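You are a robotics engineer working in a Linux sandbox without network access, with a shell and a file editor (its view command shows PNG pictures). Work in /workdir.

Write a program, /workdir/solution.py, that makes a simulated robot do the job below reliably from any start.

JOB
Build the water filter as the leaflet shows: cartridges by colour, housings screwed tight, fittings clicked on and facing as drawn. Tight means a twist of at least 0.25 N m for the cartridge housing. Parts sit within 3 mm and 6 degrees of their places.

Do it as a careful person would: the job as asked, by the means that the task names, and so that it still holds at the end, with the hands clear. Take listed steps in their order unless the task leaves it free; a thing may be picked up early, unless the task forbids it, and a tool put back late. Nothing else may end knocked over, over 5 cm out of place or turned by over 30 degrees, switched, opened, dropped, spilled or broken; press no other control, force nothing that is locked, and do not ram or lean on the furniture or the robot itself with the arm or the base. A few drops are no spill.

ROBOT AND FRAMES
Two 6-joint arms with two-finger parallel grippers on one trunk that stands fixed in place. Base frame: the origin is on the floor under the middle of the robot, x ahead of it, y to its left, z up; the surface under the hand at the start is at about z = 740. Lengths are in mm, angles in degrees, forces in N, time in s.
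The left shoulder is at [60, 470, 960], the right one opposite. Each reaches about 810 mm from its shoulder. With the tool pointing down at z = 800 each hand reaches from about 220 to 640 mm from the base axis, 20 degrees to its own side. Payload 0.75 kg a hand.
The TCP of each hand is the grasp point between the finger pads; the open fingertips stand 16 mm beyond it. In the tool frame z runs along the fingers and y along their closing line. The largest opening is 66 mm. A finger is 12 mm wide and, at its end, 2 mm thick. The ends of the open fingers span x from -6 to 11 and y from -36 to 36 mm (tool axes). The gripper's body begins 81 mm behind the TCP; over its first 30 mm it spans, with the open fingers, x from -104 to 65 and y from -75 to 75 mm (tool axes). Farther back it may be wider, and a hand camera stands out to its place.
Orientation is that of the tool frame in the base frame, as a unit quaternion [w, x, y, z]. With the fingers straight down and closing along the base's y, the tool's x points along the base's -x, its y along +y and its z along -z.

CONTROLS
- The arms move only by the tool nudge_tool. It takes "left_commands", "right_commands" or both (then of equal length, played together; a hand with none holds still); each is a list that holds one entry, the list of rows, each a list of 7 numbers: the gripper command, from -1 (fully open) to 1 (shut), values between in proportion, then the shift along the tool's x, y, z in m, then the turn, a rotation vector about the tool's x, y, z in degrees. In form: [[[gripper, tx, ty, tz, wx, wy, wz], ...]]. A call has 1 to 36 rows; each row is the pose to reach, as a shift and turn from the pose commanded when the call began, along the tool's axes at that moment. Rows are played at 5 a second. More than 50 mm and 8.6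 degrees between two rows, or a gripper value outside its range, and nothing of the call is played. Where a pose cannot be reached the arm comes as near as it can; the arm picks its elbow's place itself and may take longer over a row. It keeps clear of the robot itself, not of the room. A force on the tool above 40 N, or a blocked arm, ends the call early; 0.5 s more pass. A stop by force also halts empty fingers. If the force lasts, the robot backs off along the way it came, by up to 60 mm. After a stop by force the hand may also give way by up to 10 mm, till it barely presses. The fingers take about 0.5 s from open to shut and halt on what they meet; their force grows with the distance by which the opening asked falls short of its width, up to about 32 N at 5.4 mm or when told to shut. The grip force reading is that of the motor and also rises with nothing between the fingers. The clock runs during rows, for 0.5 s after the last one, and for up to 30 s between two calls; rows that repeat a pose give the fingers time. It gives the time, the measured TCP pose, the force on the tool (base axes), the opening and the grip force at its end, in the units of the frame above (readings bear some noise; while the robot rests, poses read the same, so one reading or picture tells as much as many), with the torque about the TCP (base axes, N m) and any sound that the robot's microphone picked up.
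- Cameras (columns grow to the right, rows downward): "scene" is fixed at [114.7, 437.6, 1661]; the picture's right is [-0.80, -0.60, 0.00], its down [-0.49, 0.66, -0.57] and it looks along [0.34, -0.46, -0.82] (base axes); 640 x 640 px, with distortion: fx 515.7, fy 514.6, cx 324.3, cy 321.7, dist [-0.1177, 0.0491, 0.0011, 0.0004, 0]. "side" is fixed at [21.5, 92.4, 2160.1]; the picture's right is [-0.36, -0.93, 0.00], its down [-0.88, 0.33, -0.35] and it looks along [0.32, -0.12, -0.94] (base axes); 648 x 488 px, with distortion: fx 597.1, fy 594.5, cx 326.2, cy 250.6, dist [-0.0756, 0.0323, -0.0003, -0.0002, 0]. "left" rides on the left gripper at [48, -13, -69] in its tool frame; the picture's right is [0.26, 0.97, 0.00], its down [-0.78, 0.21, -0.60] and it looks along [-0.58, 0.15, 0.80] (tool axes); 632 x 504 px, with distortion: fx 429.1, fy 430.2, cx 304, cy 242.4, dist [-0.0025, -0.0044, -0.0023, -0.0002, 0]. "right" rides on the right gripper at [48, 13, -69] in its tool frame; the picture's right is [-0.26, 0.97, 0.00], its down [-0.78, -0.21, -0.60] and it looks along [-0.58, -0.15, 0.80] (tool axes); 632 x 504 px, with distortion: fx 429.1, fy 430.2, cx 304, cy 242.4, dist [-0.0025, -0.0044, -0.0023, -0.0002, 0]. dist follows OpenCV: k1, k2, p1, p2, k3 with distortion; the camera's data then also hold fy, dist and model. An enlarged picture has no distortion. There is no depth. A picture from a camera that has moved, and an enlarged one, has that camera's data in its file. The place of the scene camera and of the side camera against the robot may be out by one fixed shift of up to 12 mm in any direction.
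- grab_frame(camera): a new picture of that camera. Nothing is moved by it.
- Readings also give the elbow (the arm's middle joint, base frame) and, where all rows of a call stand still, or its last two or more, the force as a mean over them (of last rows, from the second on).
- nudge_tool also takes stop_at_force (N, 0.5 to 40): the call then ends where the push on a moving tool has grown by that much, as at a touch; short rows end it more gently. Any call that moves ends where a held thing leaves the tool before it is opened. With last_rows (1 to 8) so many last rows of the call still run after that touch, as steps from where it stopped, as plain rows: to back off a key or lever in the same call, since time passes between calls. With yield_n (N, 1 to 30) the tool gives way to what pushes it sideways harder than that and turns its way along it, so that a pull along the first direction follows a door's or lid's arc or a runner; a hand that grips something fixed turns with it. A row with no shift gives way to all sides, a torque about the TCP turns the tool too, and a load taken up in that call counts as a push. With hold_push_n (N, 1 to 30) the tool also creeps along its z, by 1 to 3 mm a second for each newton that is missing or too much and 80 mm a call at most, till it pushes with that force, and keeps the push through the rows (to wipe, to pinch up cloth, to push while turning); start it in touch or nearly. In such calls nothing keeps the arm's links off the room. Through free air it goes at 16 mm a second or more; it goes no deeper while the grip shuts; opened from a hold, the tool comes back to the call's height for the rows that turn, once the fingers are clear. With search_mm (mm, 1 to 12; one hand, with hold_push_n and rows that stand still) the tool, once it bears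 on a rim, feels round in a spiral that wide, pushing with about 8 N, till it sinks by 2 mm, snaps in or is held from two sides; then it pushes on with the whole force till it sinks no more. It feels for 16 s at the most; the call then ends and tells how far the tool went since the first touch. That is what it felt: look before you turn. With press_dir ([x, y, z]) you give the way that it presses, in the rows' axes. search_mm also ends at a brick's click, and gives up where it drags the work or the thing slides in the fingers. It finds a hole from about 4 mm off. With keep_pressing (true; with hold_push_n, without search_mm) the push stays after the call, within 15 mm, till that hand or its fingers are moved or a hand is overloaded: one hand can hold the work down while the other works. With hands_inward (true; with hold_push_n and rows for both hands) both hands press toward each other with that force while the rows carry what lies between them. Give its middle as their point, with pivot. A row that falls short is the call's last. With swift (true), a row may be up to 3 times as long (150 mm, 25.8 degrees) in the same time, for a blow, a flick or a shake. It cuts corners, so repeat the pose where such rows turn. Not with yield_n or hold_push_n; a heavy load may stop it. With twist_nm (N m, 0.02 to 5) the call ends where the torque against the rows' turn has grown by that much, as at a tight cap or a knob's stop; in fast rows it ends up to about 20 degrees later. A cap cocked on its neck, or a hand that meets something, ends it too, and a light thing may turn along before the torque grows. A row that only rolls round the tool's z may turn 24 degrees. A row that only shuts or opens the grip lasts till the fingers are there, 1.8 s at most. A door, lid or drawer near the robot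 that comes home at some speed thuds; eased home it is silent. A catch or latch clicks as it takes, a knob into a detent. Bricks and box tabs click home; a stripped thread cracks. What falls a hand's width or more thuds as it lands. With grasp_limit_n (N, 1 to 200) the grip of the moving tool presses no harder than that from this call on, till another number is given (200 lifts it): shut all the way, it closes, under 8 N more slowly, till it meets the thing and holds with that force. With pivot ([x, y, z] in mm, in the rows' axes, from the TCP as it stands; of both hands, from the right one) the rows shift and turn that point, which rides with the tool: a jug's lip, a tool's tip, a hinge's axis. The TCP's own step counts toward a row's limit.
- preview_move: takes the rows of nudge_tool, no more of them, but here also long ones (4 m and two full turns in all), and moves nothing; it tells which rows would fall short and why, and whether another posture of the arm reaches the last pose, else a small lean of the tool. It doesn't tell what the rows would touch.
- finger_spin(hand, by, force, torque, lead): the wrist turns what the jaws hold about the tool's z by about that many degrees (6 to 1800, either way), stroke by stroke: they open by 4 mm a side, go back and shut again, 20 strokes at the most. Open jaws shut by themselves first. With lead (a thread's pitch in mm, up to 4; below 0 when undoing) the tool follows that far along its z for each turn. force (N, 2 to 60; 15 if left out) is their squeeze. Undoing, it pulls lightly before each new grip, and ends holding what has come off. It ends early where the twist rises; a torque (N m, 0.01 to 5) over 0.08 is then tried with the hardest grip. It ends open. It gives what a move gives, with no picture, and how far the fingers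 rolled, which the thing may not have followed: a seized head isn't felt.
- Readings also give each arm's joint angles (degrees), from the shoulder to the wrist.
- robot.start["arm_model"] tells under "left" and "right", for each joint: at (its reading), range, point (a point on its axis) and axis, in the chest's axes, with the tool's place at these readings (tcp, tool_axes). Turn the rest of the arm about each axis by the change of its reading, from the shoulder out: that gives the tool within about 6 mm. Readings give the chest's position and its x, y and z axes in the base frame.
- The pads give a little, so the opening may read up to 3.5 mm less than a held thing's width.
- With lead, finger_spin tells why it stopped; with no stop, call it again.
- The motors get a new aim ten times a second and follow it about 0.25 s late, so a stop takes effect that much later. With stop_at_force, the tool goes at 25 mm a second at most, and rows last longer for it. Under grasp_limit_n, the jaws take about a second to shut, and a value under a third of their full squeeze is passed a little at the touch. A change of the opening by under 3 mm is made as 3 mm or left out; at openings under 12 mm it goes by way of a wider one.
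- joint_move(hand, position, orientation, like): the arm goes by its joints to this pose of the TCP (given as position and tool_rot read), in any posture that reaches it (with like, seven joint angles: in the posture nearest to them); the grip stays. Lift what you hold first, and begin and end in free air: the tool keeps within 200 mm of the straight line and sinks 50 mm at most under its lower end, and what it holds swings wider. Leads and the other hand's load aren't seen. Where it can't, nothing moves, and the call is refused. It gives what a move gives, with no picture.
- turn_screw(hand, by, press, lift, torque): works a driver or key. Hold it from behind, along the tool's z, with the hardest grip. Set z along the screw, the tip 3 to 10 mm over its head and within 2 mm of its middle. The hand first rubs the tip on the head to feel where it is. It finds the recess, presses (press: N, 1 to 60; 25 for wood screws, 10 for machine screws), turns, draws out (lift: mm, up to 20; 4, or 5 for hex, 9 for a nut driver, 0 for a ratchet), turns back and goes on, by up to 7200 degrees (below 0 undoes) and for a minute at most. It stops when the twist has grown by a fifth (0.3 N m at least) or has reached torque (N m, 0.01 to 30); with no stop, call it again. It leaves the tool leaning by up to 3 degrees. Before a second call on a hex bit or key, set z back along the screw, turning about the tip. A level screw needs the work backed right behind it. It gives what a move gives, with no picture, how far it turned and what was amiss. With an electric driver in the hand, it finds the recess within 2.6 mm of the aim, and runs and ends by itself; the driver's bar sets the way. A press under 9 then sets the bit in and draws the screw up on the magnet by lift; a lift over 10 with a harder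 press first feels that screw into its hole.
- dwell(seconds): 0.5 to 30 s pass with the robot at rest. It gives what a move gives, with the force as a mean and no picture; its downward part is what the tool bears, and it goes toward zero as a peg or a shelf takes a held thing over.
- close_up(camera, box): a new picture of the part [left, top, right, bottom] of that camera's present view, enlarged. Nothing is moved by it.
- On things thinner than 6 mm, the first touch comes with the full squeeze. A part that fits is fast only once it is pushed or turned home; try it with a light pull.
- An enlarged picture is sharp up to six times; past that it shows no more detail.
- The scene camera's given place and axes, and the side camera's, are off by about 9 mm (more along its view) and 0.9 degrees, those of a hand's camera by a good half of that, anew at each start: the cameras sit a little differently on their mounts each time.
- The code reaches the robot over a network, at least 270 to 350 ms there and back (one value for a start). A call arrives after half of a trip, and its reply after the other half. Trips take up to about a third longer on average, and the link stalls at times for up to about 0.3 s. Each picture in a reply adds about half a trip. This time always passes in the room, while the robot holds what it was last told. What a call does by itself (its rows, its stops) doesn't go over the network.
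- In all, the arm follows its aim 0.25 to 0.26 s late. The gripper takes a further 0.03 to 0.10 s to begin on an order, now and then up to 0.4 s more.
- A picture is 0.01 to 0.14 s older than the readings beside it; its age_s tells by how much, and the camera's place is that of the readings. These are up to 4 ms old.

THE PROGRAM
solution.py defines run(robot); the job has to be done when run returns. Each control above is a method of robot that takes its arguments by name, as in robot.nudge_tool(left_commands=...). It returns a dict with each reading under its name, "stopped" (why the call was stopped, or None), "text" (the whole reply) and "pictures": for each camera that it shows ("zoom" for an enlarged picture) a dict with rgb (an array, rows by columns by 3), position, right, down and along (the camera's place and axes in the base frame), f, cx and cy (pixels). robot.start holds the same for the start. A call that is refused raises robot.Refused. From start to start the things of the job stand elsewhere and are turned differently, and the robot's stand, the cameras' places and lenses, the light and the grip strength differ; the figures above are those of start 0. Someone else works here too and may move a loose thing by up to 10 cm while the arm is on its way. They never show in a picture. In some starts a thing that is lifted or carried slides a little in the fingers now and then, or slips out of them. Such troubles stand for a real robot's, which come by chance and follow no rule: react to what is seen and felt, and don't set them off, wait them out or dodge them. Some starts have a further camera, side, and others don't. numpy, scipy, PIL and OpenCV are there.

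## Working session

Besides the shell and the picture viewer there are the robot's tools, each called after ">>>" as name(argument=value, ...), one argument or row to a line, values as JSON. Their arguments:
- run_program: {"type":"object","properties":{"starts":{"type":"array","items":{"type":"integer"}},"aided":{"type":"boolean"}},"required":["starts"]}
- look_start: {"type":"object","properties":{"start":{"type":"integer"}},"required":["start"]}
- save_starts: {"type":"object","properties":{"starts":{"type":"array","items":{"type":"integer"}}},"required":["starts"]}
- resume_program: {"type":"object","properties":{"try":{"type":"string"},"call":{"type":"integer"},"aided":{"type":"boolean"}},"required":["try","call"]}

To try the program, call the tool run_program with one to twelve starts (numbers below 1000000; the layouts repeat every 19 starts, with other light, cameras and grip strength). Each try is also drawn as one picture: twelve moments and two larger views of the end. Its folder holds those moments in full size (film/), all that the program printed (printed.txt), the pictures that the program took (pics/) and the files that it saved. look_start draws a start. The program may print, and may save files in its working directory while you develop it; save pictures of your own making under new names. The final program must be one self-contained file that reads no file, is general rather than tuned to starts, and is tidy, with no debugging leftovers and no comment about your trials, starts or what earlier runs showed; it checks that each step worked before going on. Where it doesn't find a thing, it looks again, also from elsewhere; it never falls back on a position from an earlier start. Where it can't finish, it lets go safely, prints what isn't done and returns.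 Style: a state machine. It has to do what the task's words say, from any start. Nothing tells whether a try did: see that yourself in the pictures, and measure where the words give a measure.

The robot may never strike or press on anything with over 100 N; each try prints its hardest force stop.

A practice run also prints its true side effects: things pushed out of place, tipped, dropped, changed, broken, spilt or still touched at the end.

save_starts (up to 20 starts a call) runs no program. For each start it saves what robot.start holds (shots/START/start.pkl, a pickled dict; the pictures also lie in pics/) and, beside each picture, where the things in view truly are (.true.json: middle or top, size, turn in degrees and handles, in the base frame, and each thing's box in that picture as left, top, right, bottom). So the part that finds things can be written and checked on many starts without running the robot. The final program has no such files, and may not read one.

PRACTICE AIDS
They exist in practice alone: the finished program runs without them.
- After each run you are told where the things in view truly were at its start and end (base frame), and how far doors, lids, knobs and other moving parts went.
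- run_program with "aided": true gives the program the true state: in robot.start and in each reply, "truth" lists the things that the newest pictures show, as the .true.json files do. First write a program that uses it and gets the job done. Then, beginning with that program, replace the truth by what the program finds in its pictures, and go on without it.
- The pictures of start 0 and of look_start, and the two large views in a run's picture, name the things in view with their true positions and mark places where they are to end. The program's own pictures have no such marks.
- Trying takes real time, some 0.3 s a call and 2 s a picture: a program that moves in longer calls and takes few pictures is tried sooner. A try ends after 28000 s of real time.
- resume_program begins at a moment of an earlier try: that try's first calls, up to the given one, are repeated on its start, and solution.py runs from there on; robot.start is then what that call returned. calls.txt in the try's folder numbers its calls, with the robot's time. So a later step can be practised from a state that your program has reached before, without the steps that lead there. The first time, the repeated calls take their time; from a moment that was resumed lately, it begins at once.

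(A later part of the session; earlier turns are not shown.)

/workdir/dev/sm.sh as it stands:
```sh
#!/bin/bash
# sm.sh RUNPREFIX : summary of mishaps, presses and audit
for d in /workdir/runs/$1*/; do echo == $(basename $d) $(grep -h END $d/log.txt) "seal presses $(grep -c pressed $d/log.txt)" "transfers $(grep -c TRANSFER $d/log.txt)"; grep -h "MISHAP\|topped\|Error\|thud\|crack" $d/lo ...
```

```bash
cd /workdir && cat src/k_job.py
```

```text
# ---------------------------------------------------------------- the job

class Seat:
    """Where a kind of thing belongs on the base. It is let go so far above that; from there, it is clear
    of its host at travel and fits it closely below entry."""

    def __init__(self, step, kind, place, height, travel, above=0.0, entry=None):
        self.step, self.kind, self.travel, self.above = step, kind, travel, above
        self.entry = travel if entry is None else entry
        self.local = pose([*place, height])
        self.thing = None

    def pose(self, base):
        return base @ self.local

    def goal(self, base):
        return Places([equivalents(self.kind, shifted(self.pose(base), Z * self.above))], self.travel)


def leaflet(base):
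    """The seats in the order of the leaflet's steps; within a step, the farthest first."""
    stations = [(x, 0) for x in STATIONS.values()]
    seats = [*(Seat(2, "seal", place, DECK, 0, 19) for place in stations),
             *(Seat(3, name, (x, 0), DECK + 14.6, 16.2) for name, x in STATIONS.items()),
             *(Seat(4, "plug", place, DECK + 89.6, 9.8) for place in stations),
             *(Seat(5, "housing", place, DECK + 4.5, 101, 4, 6.1) for place in stations),
             Seat(6, "strainer", INLET, DECK + 1.5, 13.3),
             Seat(7, "gauge", GAUGE_PIN, DECK, 15.8), Seat(7, "elbow", INLET, DECK, 23.4),
             Seat(8, "collar", CAP_PIN, DECK, 23.8), Seat(8, "collar", TAP_PIN, DECK, 23.8),
             Seat(9, "cap", CAP_PIN, DECK + 9, 14.8), Seat(9, "faucet", TAP_PIN, DECK + 9, 14.8)]
    return sorted(seats, key=lambda seat: (seat.step, -norm(seat.pose(base)[:3, 3] - list(SHOULDER.values())).min()))


TALL = {*STATIONS, "plug", "housing", "gauge", "faucet"}
LOOKOUTS = ((330, 130), (330, 430), (580, 500), (620, 200))
PATIENCE = 10


class Job:
    """The state machine: each state is a method that returns the next one."""

    def __init__(self, robot):
        self.worker = Worker(robot)
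        self.world = self.worker.world
        self.seats = []
        self.seat = self.goal = self.thing = self.transfer = self.target = None
        self.last_place, self.sought = None, set()
        self.mishaps = self.searches = self.presses = self.moves_made = 0

    def run(self):
        state = self.survey
        while state:
            try:
                state = state()
            except (Mishap, ValueError) as mishap:
                print(f"Setback: {mishap}.")
                self.mishaps += 1
                state = self.recover if self.mishaps < PATIENCE + 3 else None
        self.report()

    def report(self):
        undone = [f"step {seat.step}: {seat.kind}" for seat in self.seats if not seat.thing]
        if not self.seats:
            print("Not done: the base was not found, so nothing is built.")
        else:
            print("Not done: " + ", ".join(undone) + "." if undone else "The water filter is built.")

    # Finding things

    def survey(self):
        """Finds the base, learns the errors of the arms from it, and finds all other things."""
        worker, world = self.worker, self.world
        for arm in worker.arms:
            arm.follow([PARK])
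        views = []
        for arm in worker.arms:
            worker.use(arm)
            views += worker.look_from(SURVEY)
        world.base.pose = spot_base(views)
        if world.base.pose is None:
            raise Mishap("the base is not seen")
        for arm in worker.arms[::-1]:
            worker.use(arm)
            place = world.base.pose[:3, 3]
            views += worker.look_round(place + unit(SHOULDER[arm.hand] - place) * [50, 50, 0] + Z * DECK, 8)
        base, _ = calibrate(worker.rig.arms, views, world.base.pose)
        world.move_base(base)
        world.find(views)
        worker.travel(PARK)
        worker.scene_known = calibrate_scene(worker.rig, world.base.pose, world.others(world.base))
        self.seats = leaflet(world.base.pose)
        return self.choose

    def search(self):
        """Looks for what is missing round the place of the last work; the next time, over the whole table."""
        worker, world = self.worker, self.world
        self.searches += 1 if self.last_place is not None else 2
        views = worker.look_round(self.last_place, 4) if self.last_place is not None else []
        if self.searches > 1:
            for arm in sorted(worker.arms, key=lambda arm: arm is not worker.arm):
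                worker.use(arm)
                for x, y in LOOKOUTS:
                    views += worker.look_round(np.array([x, y * np.sign(SHOULDER[arm.hand][1]), TABLE]), 3)
                views += worker.look_from(SURVEY if self.searches > 2 else [])
        world.review(views)
        for thing in world.missing() & set(world.of(self.seat.kind)):
            place = self.seat.pose(world.base.pose)
            fit, _ = worker.inspect(views, thing, place, place)
            if fit.quality > 0.65 and fit.seen > 0.2:
                self.thing, thing.pose, thing.travel = thing, fit.pose, self.seat.travel
                return self.check
        world.find(views, True, 0.48 if self.searches > 1 else 0.62)
        self.sought &= world.missing()
        if self.searches > 1:
            self.sought = world.missing()
            if any(thing.kind == self.seat.kind for thing in self.sought):
                raise Mishap(f"the {self.seat.kind} is not found")
        return self.choose

    def locate(self):
        """Looks at the base again after something that may have pushed it."""
        self.world.locate_base(self.worker.look_round(self.world.base.centre, 2))
        return self.choose

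    # Choosing the next move

    @property
    def waiting(self):
        return [seat for seat in self.seats if not seat.thing]

    def choose(self):
        """Takes the next seat of the leaflet and plans the next move for it."""
        world, self.worker.rig.clicked = self.world, False
        self.moves_made += 1
        if not self.waiting or self.mishaps >= PATIENCE or self.moves_made > 4 * PATIENCE:
            return self.finish
        self.seat = self.waiting[0]
        self.goal = self.seat.goal(world.base.pose)
        for thing in world.of("housing"):
            if thing.seat is self.seat:
                self.thing = thing
                return self.tighten
        things = [thing for thing in world.of(self.seat.kind) if not thing.seat]
        if self.sought & set(things) and (options := self.uncoverings()):
            self.sought, self.searches = set(), 0
            return self.begin(options)
        if world.missing() - (self.sought - set(things)):
            return self.search
        begun = [thing for thing in things if norm(thing.pose[:2, 3] - self.goal.poses[0, 0, :2, 3]) < 35]
        things = begun or things
        bare = [thing for thing in things if not world.covers(thing)]
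        options = self.rescues() or self.moves(bare) or self.clearings(things) or self.moves(things)
        if not options and begun and self.seat.kind == "seal":
            self.thing, self.presses = begun[0], 1
            return self.press
        if not options:
            things[0].pose = None
            raise Mishap(f"there is no way to move the {self.seat.kind}")
        return self.begin(options)

    def begin(self, options):
        self.thing, self.transfer = min(options, key=lambda option: option[1].cost)
        return self.pick

    def moves(self, things):
        plans = [(thing, plan(self.worker.arms, self.world, thing, self.goal, Terrain(self.world, thing))) for thing in things]
        return [(thing, transfer) for thing, transfer in plans if transfer]

    def put_aside(self, thing, away_from=None):
        """The move, if any, that brings a thing to where it can wait for its turn."""
        world, base, waiting = self.world, self.world.base.pose, self.waiting
        turn = [seat.kind for seat in waiting].index(thing.kind)
        ahead = Terrain(world, thing, more=[(SHAPES[seat.kind], seat.pose(base)) for seat in waiting[:turn]])
        transfer = plan(self.worker.arms, world, thing, waiting[turn].goal(base), Terrain(world, thing), ahead, away_from)
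        return [(thing, transfer)] if transfer else []

    def rescues(self):
        """The move of a thing behind the base that the next part would shut off."""
        world, seat = self.world, self.seat
        if seat.kind in TALL:
            terrains = [Terrain(world, *world.loose(), more=more)
                        for more in ((), [(SHAPES[seat.kind], seat.pose(world.base.pose))])]
            for thing in world.loose():
                if thing.centre[0] > world.base.pose[0, 3] and any(later.kind == thing.kind for later in self.waiting[1:]):
                    now, then = (pick_cost(self.worker.arms, thing, terrain).min() for terrain in terrains)
                    if then > now + 1.5 and (options := self.put_aside((world.covers(thing) or [thing])[0])):
                        return options
        return []

    def uncoverings(self):
        """The move of the lying faucet, under which a thing that is not found may be."""
        faucet = self.world.of("faucet")[0]
        return self.put_aside(faucet, faucet.centre) if faucet in self.world.loose() and faucet.pose[2, 2] < 0.9 else []

    def clearings(self, things):
        """The move of a loose thing that is in the way of those wanted."""
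        world = self.world
        for thing in things:
            near = sorted(world.loose(thing), key=lambda other: norm(other.centre - thing.centre))[:3]
            for other in world.covers(thing) or near:
                if plan(self.worker.arms, world, thing, self.goal, Terrain(world, thing, other)):
                    if options := self.put_aside(other, thing.centre):
                        return options
        return []

    # Moving a thing

    @property
    def clicked(self):
        return self.worker.rig.clicked and self.seat and self.thing.kind == self.seat.kind in CLICKING

    def on_its_pin(self, T, turn=30):
        """Whether a fitting at this pose only needs the push, after a turn of so much at the most."""
        miss = difference(self.seat.pose(self.world.base.pose), T)
        return self.thing.kind == self.seat.kind in FACING and norm(miss[:3]) < 7 and norm(miss[3:5]) < 20 and abs(miss[5]) < turn

    def pick(self):
        worker = self.worker
        self.last_place, self.target = self.thing.centre, None
        if not worker.grip(self.thing, self.transfer):
            return self.choose
        if self.transfer.places is self.goal and self.on_its_pin(worker.load_pose) and self.presses < 3:
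            return self.push
        worker.lift()
        return self.carry

    def carry(self):
        self.target = self.worker.carry(self.transfer)
        self.last_place = self.target[:3, 3]
        return self.mount if self.transfer.places is self.goal else self.set_down

    def set_down(self):
        worker, places = self.worker, self.transfer.places
        if places.host:
            worker.insert(places.host, inverse(places.host.pose) @ self.target, places.travel, places.travel)
            worker.arm.relax()
        else:
            worker.set_down(self.target)
        worker.let_go(self.transfer.opening)
        self.thing.travel = places.travel
        if places.host:
            worker.observe_on_pin(self.thing, places.host, ON_STAND)
        else:
            worker.observe(self.thing, self.target)
        return self.choose

    def mount(self):
        """Puts a part in its place. A fitting that has to face one way is not pushed home yet."""
        worker, seat, base = self.worker, self.seat, self.world.base
        local = inverse(base.pose) @ self.target
        self.presses = 0
        if seat.kind == "seal":
            worker.poise_seal(local)
            return self.release
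        target = worker.insert(base, local, seat.travel, seat.entry)
        if seat.kind not in FACING:
            worker.push_home(target, PUSHES.get(seat.kind, ()))
        return self.release

    def push(self):
        """Turns a fitting on its pin till it faces as drawn, and pushes it home."""
        worker, seat, base = self.worker, self.seat, self.world.base
        self.presses += 1
        self.target = seat.pose(base.pose)
        for _ in range(4):
            target = worker.line_up(base, seat.local)
            if norm(difference(target, worker.load_pose)[3:]) < 1.2:
                break
            worker.lower(target, worker.height_over(target))
        worker.push_home(target, PUSHES[seat.kind])
        return self.release

    def release(self):
        if self.seat.kind != "seal":
            self.worker.arm.relax()
        self.worker.let_go(self.transfer.opening)
        if self.clicked:
            return self.accept
        if self.seat.kind != "housing":
            return self.check
        self.thing.seat, self.thing.pose = self.seat, self.seat.pose(self.world.base.pose)
        return self.tighten

    def tighten(self):
        if not self.worker.screw(self.thing):
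            self.thing.seat, self.thing.pose, self.thing.travel = None, None, self.seat.travel
            raise Mishap("the housing does not get tight")
        return self.accept

    def press(self):
        """Presses a part home that has been let go in its place."""
        self.presses += 1
        if self.thing.kind == "seal":
            self.worker.press_seal(self.thing, self.seat.local, 6 + 4 * self.presses)
        else:
            self.worker.press_top(self.thing, self.seat.local)
        return self.accept if self.clicked else self.check

    def check(self):
        """Looks whether the part sits in its place; in doubt, from other sides too."""
        worker, world, thing, seat = self.worker, self.world, self.thing, self.seat
        thing.travel = seat.travel
        if thing.kind in FACING:
            worker.observe_on_pin(thing, world.base, seat.local)
            if self.on_its_pin(thing.pose, 2.5) and thing.kind != "faucet" and self.presses < 3:
                return self.press
            if self.presses or not self.on_its_pin(thing.pose):
                raise Mishap(f"the {thing.kind} has not clicked on")
            return self.choose
        released, thing.pose = thing.pose, seat.pose(world.base.pose)
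        view = worker.arm.look()
        fit, sits = worker.inspect([view], thing, seat.pose(worker.regard_host(view, world.base)), released)
        if not sits and (fit.quality < 0.85 or thing.kind != "seal"):
            views = worker.look_round(thing.centre, 3)
            world.locate_base(views)
            fit, sits = worker.inspect(views, thing, seat.pose(world.base.pose), released)
        if sits and thing.kind == "housing":
            thing.seat = seat
            return self.tighten
        if sits and thing.kind not in CLICKING:
            return self.accept
        thing.pose = fit.pose if fit.quality > 0.45 else None
        if (sits or thing.kind == "seal" and thing.pose is not None) and self.presses < 4:
            return self.press
        raise Mishap(f"the {thing.kind} does not sit right")

    def accept(self):
        self.thing.seat, self.seat.thing = self.seat, self.thing
        self.thing.pose = self.seat.pose(self.world.base.pose)
        self.mishaps = self.searches = self.presses = self.moves_made = 0
        return self.locate if self.seat.kind in CLICKING | {"housing"} else self.choose

    # Ending a move that went wrong, and the job

    def recover(self):
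        """Frees the hand; a load that it still has is put down on the table."""
        worker, transfer = self.worker, self.transfer
        worker.arm.relax()
        if worker.load and worker.arm.width < 0.6 * transfer.width:
            self.last_place, worker.load = np.r_[worker.load_pose[:2, 3], TABLE], None
        if worker.load and self.clicked:
            return self.release
        if worker.load and self.mishaps <= PATIENCE:
            if self.target is not None:
                rise = transfer.places.travel + 25 - worker.height_over(self.target)
                worker.arm.glide(shifted(worker.arm.tool, Z * np.clip(rise, 0, 125)))
            self.target = None
            if option := refuge(worker.arm, self.world, worker.load, worker.hold, transfer.width, transfer.opening):
                self.transfer = option
                return self.carry
        worker.back_off()
        if self.clicked and not self.seat.thing:
            return self.accept
        return self.locate if self.seats else self.survey if self.mishaps < 3 else self.finish

    def finish(self):
        self.worker.travel(PARK)


def run(robot):
    Job(robot).run()
```

>>> run_program(
  starts=[42,44,45,54],
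)

```text
start 42: the program ran to its end; ended at 1991 s after 757 calls; force stops 0; side effects: none; picture: runs/046_start42/film.png
truly, at the start (base frame, mm): water filter base middle [490.0, -200.0, 770.0], turned -90.0 degrees; housing seal middle [521.0, 242.0, 766.0], turned -90.0 degrees; sediment cartridge middle [298.0, 69.0, 782.0], turned 114.0 degrees; cartridge plug middle [601.0, 107.0, 750.0], turned -84.0 degrees; housing seal middle [521.0, 174.0, 766.0], turned -90.0 degrees; carbon cartridge middle [315.0, -26.0, 782.0], turned -178.0 degrees; cartridge plug middle [371.0, 220.0, 750.0], turned 22.0 degrees; housing seal middle [521.0, 106.0, 766.0], turned -90.0 degrees; resin cartridge middle [369.0, 92.0, 782.0], turned -80.0 degrees; cartridge plug middle [347.0, 145.0, 750.0], turned 102.0 degrees; inlet strainer middle [637.0, 21.0, 751.0], turned 43.0 degrees; chrome collar middle [433.0, -644.0, 744.0], turned -147.0 degrees; chrome collar middle [587.0, -279.0, 744.0], turned 170.0 degrees; cartridge housing middle [648.0, -446.0, 768.0], turned 76.0 degrees; cartridge housing middle [668.0, -546.0, 768.0], turned -152.0 degrees; cartridge housing middle [463.0, -435.0, 796.0], turned -71.0 degrees
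truly, at the end (base frame, mm): water filter base middle [489.0, -200.0, 770.0], turned -90.0 degrees; housing seal middle [521.0, 242.0, 766.0], turned -90.0 degrees; sediment cartridge middle [298.0, 69.0, 782.0], turned 114.0 degrees; cartridge plug middle [601.0, 107.0, 750.0], turned -84.0 degrees; housing seal middle [494.0, -104.0, 783.0], turned -109.0 degrees; carbon cartridge middle [350.0, -724.0, 782.0], turned 123.0 degrees; cartridge plug middle [371.0, 220.0, 750.0], turned 22.0 degrees; housing seal middle [521.0, 106.0, 766.0], turned -90.0 degrees; resin cartridge middle [369.0, 92.0, 782.0], turned -80.0 degrees; cartridge plug middle [347.0, 145.0, 750.0], turned 102.0 degrees; inlet strainer middle [637.0, 21.0, 751.0], turned 43.0 degrees; chrome collar middle [433.0, -644.0, 744.0], turned -147.0 degrees; chrome collar middle [587.0, -279.0, 744.0], turned 170.0 degrees; cartridge housing middle [648.0, -446.0, 768.0], turned 76.0 degrees; cartridge housing middle [668.0, -546.0, 768.0], turned -152.0 degrees; cartridge housing middle [463.0, -435.0, 796.0], turned -71.0 degrees
Setback: the seal does not sit right.
Setback: stopped in row 5 (right hand): the held thing left the tool; the commanded pose is now the measured one.
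Setback: the seal is not found.
Setback: the seal is not found.
Setback: the seal is not found.
Setback: the seal is not found.
Setback: the seal is not found.
Setback: the seal is not found.
Not done: step 2: seal, step 2: seal, step 2: seal, step 3: sediment, step 3: carbon, step 3: resin, step 4: plug, step 4: plug, step 4: plug, step 5: housing, step 5: housing, step 5: housing, step 6: strainer, step 7: elbow, step 7: gauge, step 8: collar, step 8: collar, step 9: faucet, step 9: cap.
seated 0 of 19 calls 757

start 44: the program ran to its end; ended at 2930 s after 1295 calls; force stops 0; side effects: none; picture: runs/046_start44/film.png
truly, at the start (base frame, mm): water filter base middle [484.0, -99.0, 770.0], turned -90.0 degrees; housing seal middle [550.0, 308.0, 766.0], turned -95.0 degrees; sediment cartridge middle [353.0, 206.0, 782.0], turned 94.0 degrees; cartridge plug middle [337.0, 133.0, 750.0], turned 45.0 degrees; housing seal middle [544.0, 240.0, 766.0], turned -95.0 degrees; carbon cartridge middle [363.0, 71.0, 782.0], turned -160.0 degrees; cartridge plug middle [647.0, 249.0, 750.0], turned -17.0 degrees; housing seal middle [538.0, 172.0, 766.0], turned -95.0 degrees; resin cartridge middle [356.0, 278.0, 782.0], turned 144.0 degrees; cartridge plug middle [290.0, 101.0, 750.0], turned -64.0 degrees; inlet strainer middle [289.0, 6.0, 751.0], turned -154.0 degrees; chrome collar middle [593.0, -207.0, 744.0], turned 110.0 degrees; chrome collar middle [264.0, -154.0, 744.0], turned -46.0 degrees; cartridge housing middle [595.0, -316.0, 796.0], turned -67.0 degrees; cartridge housing middle [629.0, -432.0, 768.0], turned 162.0 degrees; cartridge housing middle [473.0, -345.0, 796.0], turned -92.0 degrees
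truly, at the end (base frame, mm): water filter base middle [467.0, -105.0, 770.0], turned -90.0 degrees; housing seal middle [468.0, -21.0, 772.0], turned -83.0 degrees; sediment cartridge middle [468.0, -22.0, 827.0], turned 63.0 degrees; cartridge plug middle [468.0, -105.0, 870.0], turned 26.0 degrees; housing seal middle [467.0, -106.0, 772.0], turned 2.0 degrees; carbon cartridge middle [467.0, -105.0, 827.0], turned 180.0 degrees; cartridge plug middle [467.0, -189.0, 870.0], turned -144.0 degrees; housing seal middle [467.0, -189.0, 772.0], turned -12.0 degrees; resin cartridge middle [467.0, -190.0, 827.0], turned -115.0 degrees; cartridge plug middle [468.0, -22.0, 870.0], turned -124.0 degrees; inlet strainer middle [498.0, 47.0, 783.0], turned -123.0 degrees; chrome collar middle [436.0, -257.0, 774.0], turned -173.0 degrees; chrome collar middle [497.0, -257.0, 774.0], turned -85.0 degrees; cartridge housing middle [467.0, -105.0, 831.0], turned -53.0 degrees; cartridge housing middle [467.0, -189.0, 831.0], turned -65.0 degrees; cartridge housing middle [467.0, -21.0, 831.0], turned -9.0 degrees
Setback: the fingers missed the seal.
Setback: the seal does not sit right.
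Setback: the housing does not go on.
The water filter is built.
seated 19 of 19 calls 1295

start 45: the program ran to its end; ended at 2607 s after 1109 calls; force stops 0; side effects: none; picture: runs/046_start45/film.png
truly, at the start (base frame, mm): water filter base middle [490.0, -200.0, 770.0], turned -90.0 degrees; housing seal middle [525.0, 243.0, 766.0], turned -84.0 degrees; sediment cartridge middle [271.0, 18.0, 782.0], turned -65.0 degrees; cartridge plug middle [302.0, 131.0, 750.0], turned -137.0 degrees; housing seal middle [532.0, 176.0, 766.0], turned -84.0 degrees; carbon cartridge middle [343.0, -25.0, 782.0], turned 10.0 degrees; cartridge plug middle [308.0, 78.0, 750.0], turned -137.0 degrees; housing seal middle [540.0, 108.0, 766.0], turned -84.0 degrees; resin cartridge middle [390.0, 51.0, 782.0], turned 155.0 degrees; cartridge plug middle [349.0, 192.0, 750.0], turned -136.0 degrees; inlet strainer middle [391.0, -18.0, 751.0], turned 100.0 degrees; chrome collar middle [379.0, -265.0, 744.0], turned -69.0 degrees; chrome collar middle [387.0, -189.0, 744.0], turned 39.0 degrees; cartridge housing middle [668.0, -453.0, 768.0], turned -110.0 degrees; cartridge housing middle [470.0, -647.0, 768.0], turned 123.0 degrees; cartridge housing middle [445.0, -448.0, 768.0], turned -176.0 degrees
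truly, at the end (base frame, mm): water filter base middle [484.0, -200.0, 770.0], turned -92.0 degrees; housing seal middle [484.0, -200.0, 772.0], turned -164.0 degrees; sediment cartridge middle [487.0, -116.0, 827.0], turned -38.0 degrees; cartridge plug middle [484.0, -200.0, 870.0], turned -158.0 degrees; housing seal middle [482.0, -285.0, 772.0], turned -66.0 degrees; carbon cartridge middle [484.0, -200.0, 827.0], turned 20.0 degrees; cartridge plug middle [487.0, -117.0, 870.0], turned -167.0 degrees; housing seal middle [486.0, -116.0, 772.0], turned -54.0 degrees; resin cartridge middle [482.0, -284.0, 827.0], turned 173.0 degrees; cartridge plug middle [482.0, -284.0, 870.0], turned -136.0 degrees; inlet strainer middle [518.0, -49.0, 783.0], turned 138.0 degrees; chrome collar middle [450.0, -351.0, 774.0], turned 49.0 degrees; chrome collar middle [509.0, -353.0, 774.0], turned 117.0 degrees; cartridge housing middle [484.0, -200.0, 831.0], turned 156.0 degrees; cartridge housing middle [487.0, -116.0, 831.0], turned 175.0 degrees; cartridge housing middle [482.0, -284.0, 831.0], turned -49.0 degrees
Setback: the hand is held up.
Setback: the strainer is not where it was.
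The water filter is built.
seated 19 of 19 calls 1109

start 54: the program ran to its end; ended at 2492 s after 1064 calls; force stops 0; side effects: none; picture: runs/046_start54/film.png
truly, at the start (base frame, mm): water filter base middle [490.0, -100.0, 770.0], turned -90.0 degrees; housing seal middle [536.0, 280.0, 766.0], turned -91.0 degrees; sediment cartridge middle [366.0, 156.0, 782.0], turned 92.0 degrees; cartridge plug middle [307.0, 238.0, 750.0], turned -126.0 degrees; housing seal middle [535.0, 212.0, 766.0], turned -91.0 degrees; carbon cartridge middle [376.0, -46.0, 782.0], turned -149.0 degrees; cartridge plug middle [408.0, 410.0, 750.0], turned 52.0 degrees; housing seal middle [533.0, 144.0, 766.0], turned -91.0 degrees; resin cartridge middle [396.0, 61.0, 782.0], turned -102.0 degrees; cartridge plug middle [613.0, 15.0, 750.0], turned -75.0 degrees; inlet strainer middle [439.0, 356.0, 751.0], turned 100.0 degrees; chrome collar middle [628.0, -187.0, 744.0], turned 171.0 degrees; chrome collar middle [352.0, -189.0, 744.0], turned -145.0 degrees; cartridge housing middle [566.0, -333.0, 768.0], turned -118.0 degrees; cartridge housing middle [588.0, -565.0, 768.0], turned -52.0 degrees; cartridge housing middle [362.0, -273.0, 796.0], turned -107.0 degrees
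truly, at the end (base frame, mm): water filter base middle [487.0, -104.0, 770.0], turned -90.0 degrees; housing seal middle [488.0, -20.0, 772.0], turned -87.0 degrees; sediment cartridge middle [487.0, -19.0, 827.0], turned 3.0 degrees; cartridge plug middle [487.0, -20.0, 870.0], turned 75.0 degrees; housing seal middle [487.0, -187.0, 772.0], turned -149.0 degrees; carbon cartridge middle [487.0, -104.0, 827.0], turned 41.0 degrees; cartridge plug middle [487.0, -104.0, 870.0], turned -26.0 degrees; housing seal middle [487.0, -104.0, 772.0], turned -50.0 degrees; resin cartridge middle [487.0, -187.0, 827.0], turned -88.0 degrees; cartridge plug middle [487.0, -187.0, 870.0], turned -179.0 degrees; inlet strainer middle [517.0, 49.0, 783.0], turned 2.0 degrees; chrome collar middle [457.0, -255.0, 774.0], turned -158.0 degrees; chrome collar middle [518.0, -256.0, 774.0], turned -116.0 degrees; cartridge housing middle [487.0, -104.0, 831.0], turned 169.0 degrees; cartridge housing middle [487.0, -188.0, 831.0], turned -87.0 degrees; cartridge housing middle [487.0, -20.0, 831.0], turned -34.0 degrees
The water filter is built.
seated 19 of 19 calls 1064
```

```bash
cd /workdir && dev/sm.sh 046; cat dev/lg.sh dev/ev.sh; head -c 6000 runs/046_start42/log.txt | cut -c1-200
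```

```text
== 046_start42 757 1990 END seated 0 mishaps 8 seal presses 4 transfers 4
 137 337 MISHAP check the seal does not sit right
 175 431 !! stopped in row 5 (right hand): the held thing left the tool; the commanded pose is now the measured one
 175 431 MISHAP carry stopped in row 5 (right hand): the held thing left the tool; the commanded pose is now the measure
 254 638 MISHAP search the seal is not found
 368 958 MISHAP search the seal is not found
 458 1192 MISHAP search the seal is not found
 560 1463 MISHAP search the seal is not found
 650 1695 MISHAP search the seal is not found
 752 1965 MISHAP search the seal is not found

== 046_start44 1295 2930 END seated 19 mishaps 3 seal presses 6 transfers 30
 78 217 MISHAP pick the fingers missed the seal
 211 490 MISHAP check the seal does not sit right
 735 1644 !! stopped in row 2 (right hand): the force on the tool changed by as much as was asked; the commanded pose no
 749 1674 !! stopped in row 6 (right hand): it sank and bears again, or is held from two sides; the commanded pose is no
 765 1713 !! stopped in row 3 (right hand): the force on the tool changed by as much as was asked; the commanded pose no
 775 1727 MISHAP mount the housing does not go on
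 816 1821 !! stopped in row 2 (right hand): the force on the tool changed by as much as was asked; the commanded pose no
 980 2181 !! stopped in row 6 (left hand): it sank and bears again, or is held from two sides; the commanded pose is now
1013 2254 topped elbow left lean 20 click True [ 1. -2. 0.9] [ 9.5 -9.7 16.7]
1090 2454 topped gauge left lean 10 click True [ 1.1 -3.5 0.5] [ 4.3 -5. 14.5]
cap q0.89 d0.4 z-0.1 yaw 0. | faucet q0.81 d0.5 z0.1 yaw -0.2 | gauge q0.80 d0.1 z-0.5 yaw -0.7 | elbow q0.90 d0.4 z-0.5 yaw -0.4 | 
== 046_start45 1109 2607 END seated 19 mishaps 2 seal presses 1 transfers 28
 90 262 MISHAP mount the hand is held up
 685 1585 MISHAP pick the strainer is not where it was
 775 1804 !! stopped in row 6 (left hand): it sank and bears again, or is held from two sides; the commanded pose is now
 797 1845 !! stopped in row 6 (left hand): it sank and bears again, or is held from two sides; the commanded pose is now
 825 1912 topped elbow left lean 40 click True [ 0.7 -2.3 3.2] [ 11.3 -12.5 15.3]
 904 2128 topped gauge right lean 20 click True [4.2 0.1 1.9] [ 5.2 5. 17.2]
cap q0.81 d0.8 z-0.2 yaw 0. | faucet q0.72 d1.2 z0.1 yaw 0.8 | gauge q0.80 d0.2 z-1.1 yaw 0.2 | elbow q0.89 d0.7 z-0.6 yaw -1.9 | 
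== 046_start54 1064 2492 END seated 19 mishaps 0 seal presses 2 transfers 26
 503 1177 !! stopped in row 2 (right hand): the force on the tool changed by as much as was asked; the commanded pose no
 618 1446 !! stopped in row 6 (right hand): it sank and bears again, or is held from two sides; the commanded pose is no
 791 1860 topped elbow left lean 19 click True [ 1. -2.1 1.7] [12.7 -8.3 16. ]
 862 2027 topped gauge left lean 10 click True [-1. -3.3 1.1] [ 5.6 -3.8 16.9]
cap q0.85 d0.8 z-0.3 yaw -0. | faucet q0.73 d0.9 z-0.4 yaw 0.1 | gauge q0.80 d1.2 z-0.4 yaw -0.8 | elbow q0.88 d0.9 z-0.7 yaw -1.2 | 
#!/bin/bash
# lg.sh RUN FROM TO [grep -v pattern]
awk -v a=$2 -v b=$3 '$1>=a && $1<=b' /workdir/runs/$1*/log.txt | sed 's/  */ /g;s/\[ /[/g;s/ \]/]/g;s/-0\. /0 /g;s/-0\.\]/0]/g' | grep -v "${4:-cpu}" | cut -d' ' -f2,4- | cut -c1-210
#!/bin/bash
# ev.sh RUN FROM TO : events, with the last 'lower' of each run of them
/workdir/dev/lg.sh $1 ${2:-0} ${3:-99999} "cpu\|jaws\|bring\|rel \|found\|^[0-9]* left\|^[0-9]* right\|workdir${4:+\\|$4}" | awk '/lower/{last=$0; next} {if(last){print last; last=""}; print}' | cut -c1-150
   0     0 /workdir/runs/046_start42
  73   211 scene True q0.96 s1.00 [-4.3  0.6  4.6 -0.1 -0.4  1. ]
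  73   211 found [('base', [493.0, -195.0, 770.0]), ('leaflet', [815.0, -158.0, 875.0]), ('rack', [498.0, 179.0, 752.0]), ('seal', [521.0, 112.0, 767.0]), ('seal', [521.0, 180.0, 767.0]), ('seal', [52
  73   211 left [ 1.1 -0.3  0.1 -4.8  0.2  2.3  3.3 -0.9 -2.2 -0.8 -0.2 -0.1 -0.1 -1.3 -0.   0.1  0.3 -0. ]
  73   211 right [ 0.5 -0.  -0.1 -0.1 -1.6  0.6 -1.2 -0.2 -3.  -0.2 -0.1  0.   0.1  1.3  1.1  0.2  0.4  0. ]
  73   211   cpu survey 64
  73   211 TRANSFER seal left from [521. 180. 767.] tilt 0 at 3 lean 45 w 6 -> SEAT [ 492. -111.  789.] tilt 0 lean 45 cost 4.4
  74   215   jaws 14 -> 13.5 [-0.2  0.1 -1.1]
  77   224   observe seal q0.86 s0.85 n1 [ 0.1  0.7 -0.8  0.1  0.1 -0.1]
  80   231   jaws 0 -> 5.7 [ 0.7 -1.  -0. ]
  82   233   load seal q0.91 s0.64 [ 2.   0.7  1.1  0.1 -0.8  0.1] w 6.0
  84   238   load seal q0.93 s0.64 [-0.1  0.1 -0.1  0.  -0.   0. ] w 6.0
  84   238   host base q0.93 s0.19 n1 [-0.2  0.8  0.2 -0.2 -0.   0. ]
  84   238   rel [-1.1  1.1 21.8  0.3  0.5  0. ]
  85   240   bring [ 0.  0. 16.] miss [ 0.4 -0.3  0.7 -0.1 -0.4 -0.1] n 1
  86   240   load seal q0.92 s0.64 [ 0. -0. -0. -0.  0. -0.] w 6.0
  86   240   host base q0.90 s0.19 n1 [-0.3  0.7  0.3 -0.1 -0.  -0.1]
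  86   240   rel [ 0.3 -0.2 16.4 -0.1 -0.4  0. ]
  93   252   poised [-0.1  0.   0.3 -0.2 -0.  -0.2] 10 [-6.1  5.9  2.5]
  94   254   jaws 14 -> 13.8 [ 0.5 -0.9  0.9]
  96   256   host base q0.84 s0.25 n1 [-0.1  0.1 -0.1 -0.   0.1 -0.1]
  96   256   check seal False q0.92 s0.58 [ -2.4   0.4  11.1  -2.7 -23.5   1.9]
  96   256 PRESS
  99   268   jaws 48 -> 48.0 [-0.   0.3 -0.1]
 102   275   host base q0.97 s0.27 n1 [ 0.2 -0.  -0.2 -0.   0.2 -0. ]
 106   284   pressed F10 right lean 10 line 174 [-1.5 -1.1  7.6] [ 3.7  2.  15.5]
 107   284   host base q0.92 s0.31 n1 [-0.  -0.1 -0.3 -0.1  0.2  0. ]
 107   284   check seal False q0.95 s0.84 [ -3.4  -0.6  11.    2.2 -22.7  -1.8]
 107   284 PRESS
 108   286   jaws 48 -> 48.0 [0.8 0.5 1.4]
 111   290   host base q0.97 s0.27 n1 [ 0.2  0.5  0.2 -0.   0.2  0. ]
 117   302   pressed F14 right lean 10 line 176 [-1.5  1.2  7.1] [ 6.6  4.4 21.3]
 118   302   host base q0.92 s0.30 n1 [-0.3 -0.  -0.6 -0.2  0.2  0. ]
 118   302   check seal False q0.97 s0.80 [ -4.5  -1.   11.6   4.1 -23.4  -1.4]
 118   302 PRESS
 119   304   jaws 48 -> 48.0 [0.9 0.2 2.2]
 122   312   host base q0.91 s0.41 n1 [ 0.   0.3 -0.2  0.   0.2  0. ]
 127   322   pressed F18 right lean 10 line 6 [-0.8 -1.7  7.4] [ 3.6  1.7 24.6]
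 128   322   host base q0.87 s0.54 n1 [-0.3  0.3 -0.5  0.1  0.3 -0.1]
 128   322   check seal False q0.95 s0.67 [ -3.9  -1.8  11.2   8.5 -22.7  -0.5]
 128   322 PRESS
 129   325   jaws 48 -> 48.0 [0.5 0.4 1.1]
 132   328   host base q0.89 s0.41 n1 [ 0.3  0.2 -0.2  0.   0.1  0. ]
 136   337   pressed F22 right lean 10 line 6 [-1.2 -0.5  5.5] [ 9.   4.6 30. ]
 137   337   host base q0.87 s0.54 n1 [-0.9 -0.  -1.2  0.   0.3  0.3]
 137   337   check seal False q0.94 s0.76 [ -3.7  -1.7  11.    8.8 -22.5  -0.7]
 137   337 MISHAP check the seal does not sit right
 137   337 RECOVER
 139   341   jaws 60.0 -> 60.0 [0.  0.4 0.4]
 145   356   locate q0.87 s1.28 [-0.5  0.1 -0.1  0.   0.1  0.2] 
 145   356   cpu choose 7
 145   356 TRANSFER carbon right from [316. -22. 782.] tilt 0 at 68 lean 0 w 36 -> table [ 356. -720.  739.] tilt 0 lean 0 cost 3.0
 146   365   jaws 48 -> 48.0 [-1.1 -1.3 -0.8]
 148   371   observe carbon q0.75 s1.00 n1 [ 0.1  0.6  0.2  0.2 -0.1  0. ]
 152   380   jaws 0 -> 35.1 [-0.7 -1.7 -0.8]
 154   382   load carbon q0.86 s0.94 [-1.1 -1.7  0.2 -0.3  0.4 -0. ] w 35.1
 157   392   load carbon q0.86 s0.94 [-0.1  0.1 -0.   0.   0.1  0. ] w 35.1
 158   394   bring [0. 0. 6.] miss [ 1.6  0.3  0.1  0.1 -0.2 -0.1] n 1
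 159   396   lower -3.0 F0.0 [ 2.1  0.1 -0.4 -0.1 -0.4  0. ] F [0.9 0.7 9.7] w 35.1
 161   399   jaws 48 -> 48.0 [-0.2 -0.1  0.1]
 163   402   observe carbon q0.70 s0.98 n1 [ 1.6 -0.1 -0.2  0.1 -0.  -0. ]
 163   402 TRANSFER seal right from [ 487. -113.  782.] tilt 24 at 4 lean 50 w 6 -> SEAT [ 492. -111.  789.] tilt 0 lean 30 cost 4.8
 164   406   jaws 14 -> 14.1 [-0.2 -0.8  2.1]
 166   414   observe seal q0.80 s0.63 n1 [-0.3  0.4  1.7  0.2 -0.3  0.1]
 172   426   jaws 0 -> 5.4 [ 1.5 -0.8 -1. ]
 174   428   load seal q0.99 s0.50 [-0.7  0.3 -0.5  0.1  0.1 -0.2] w 5.4
 175   431    !! stopped in row 5 (right hand): the held thing left the tool; the commanded pose is now the measured one
 175   431 MISHAP carry stopped in row 5 (right hand): the held thing left the tool; the commanded pose is now the measured one
 175   431 RECOVER
 177   434   jaws 12.0 -> 12.0 [0.5 0.1 0.9]
 183   448   locate q0.73 s0.83 [-0.8  0.4 -0.2 -0.   0.1  0.2] 
 183   448 SEARCH
 192   471   locate q0.78 s1.66 [-1.  -0.1  0.5 -0.2 -0.2 -0.2] 
 192   471   check seal False q0.20 s0.44 [ 2.1  0.6  0.5 -0.1 -0.4 -0. ]
 192   471   find [('seal', None)]
 192   471 SEARCH
 254   638   locate q0.76 s1.76 [-1.1  0.3 -0.3  0.1 -0.   0.2] 
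 254   638   check seal False q0.34 s0.10 [  2.5   4.3   6.5  -1.2 -11.2   0.8]
 254   638   find [('seal', None)]
 254   638 MISHAP search the seal is not found
 254   638   cpu search 9
 254   638 RECOVER
 260   660   locate q0.87 s1.29 [-0.6  0.5  0.3  0.   0.   0.3] 
 260   660   cpu choose 8
 260   660 TRANSFER faucet right from [ 295. -449.  
```

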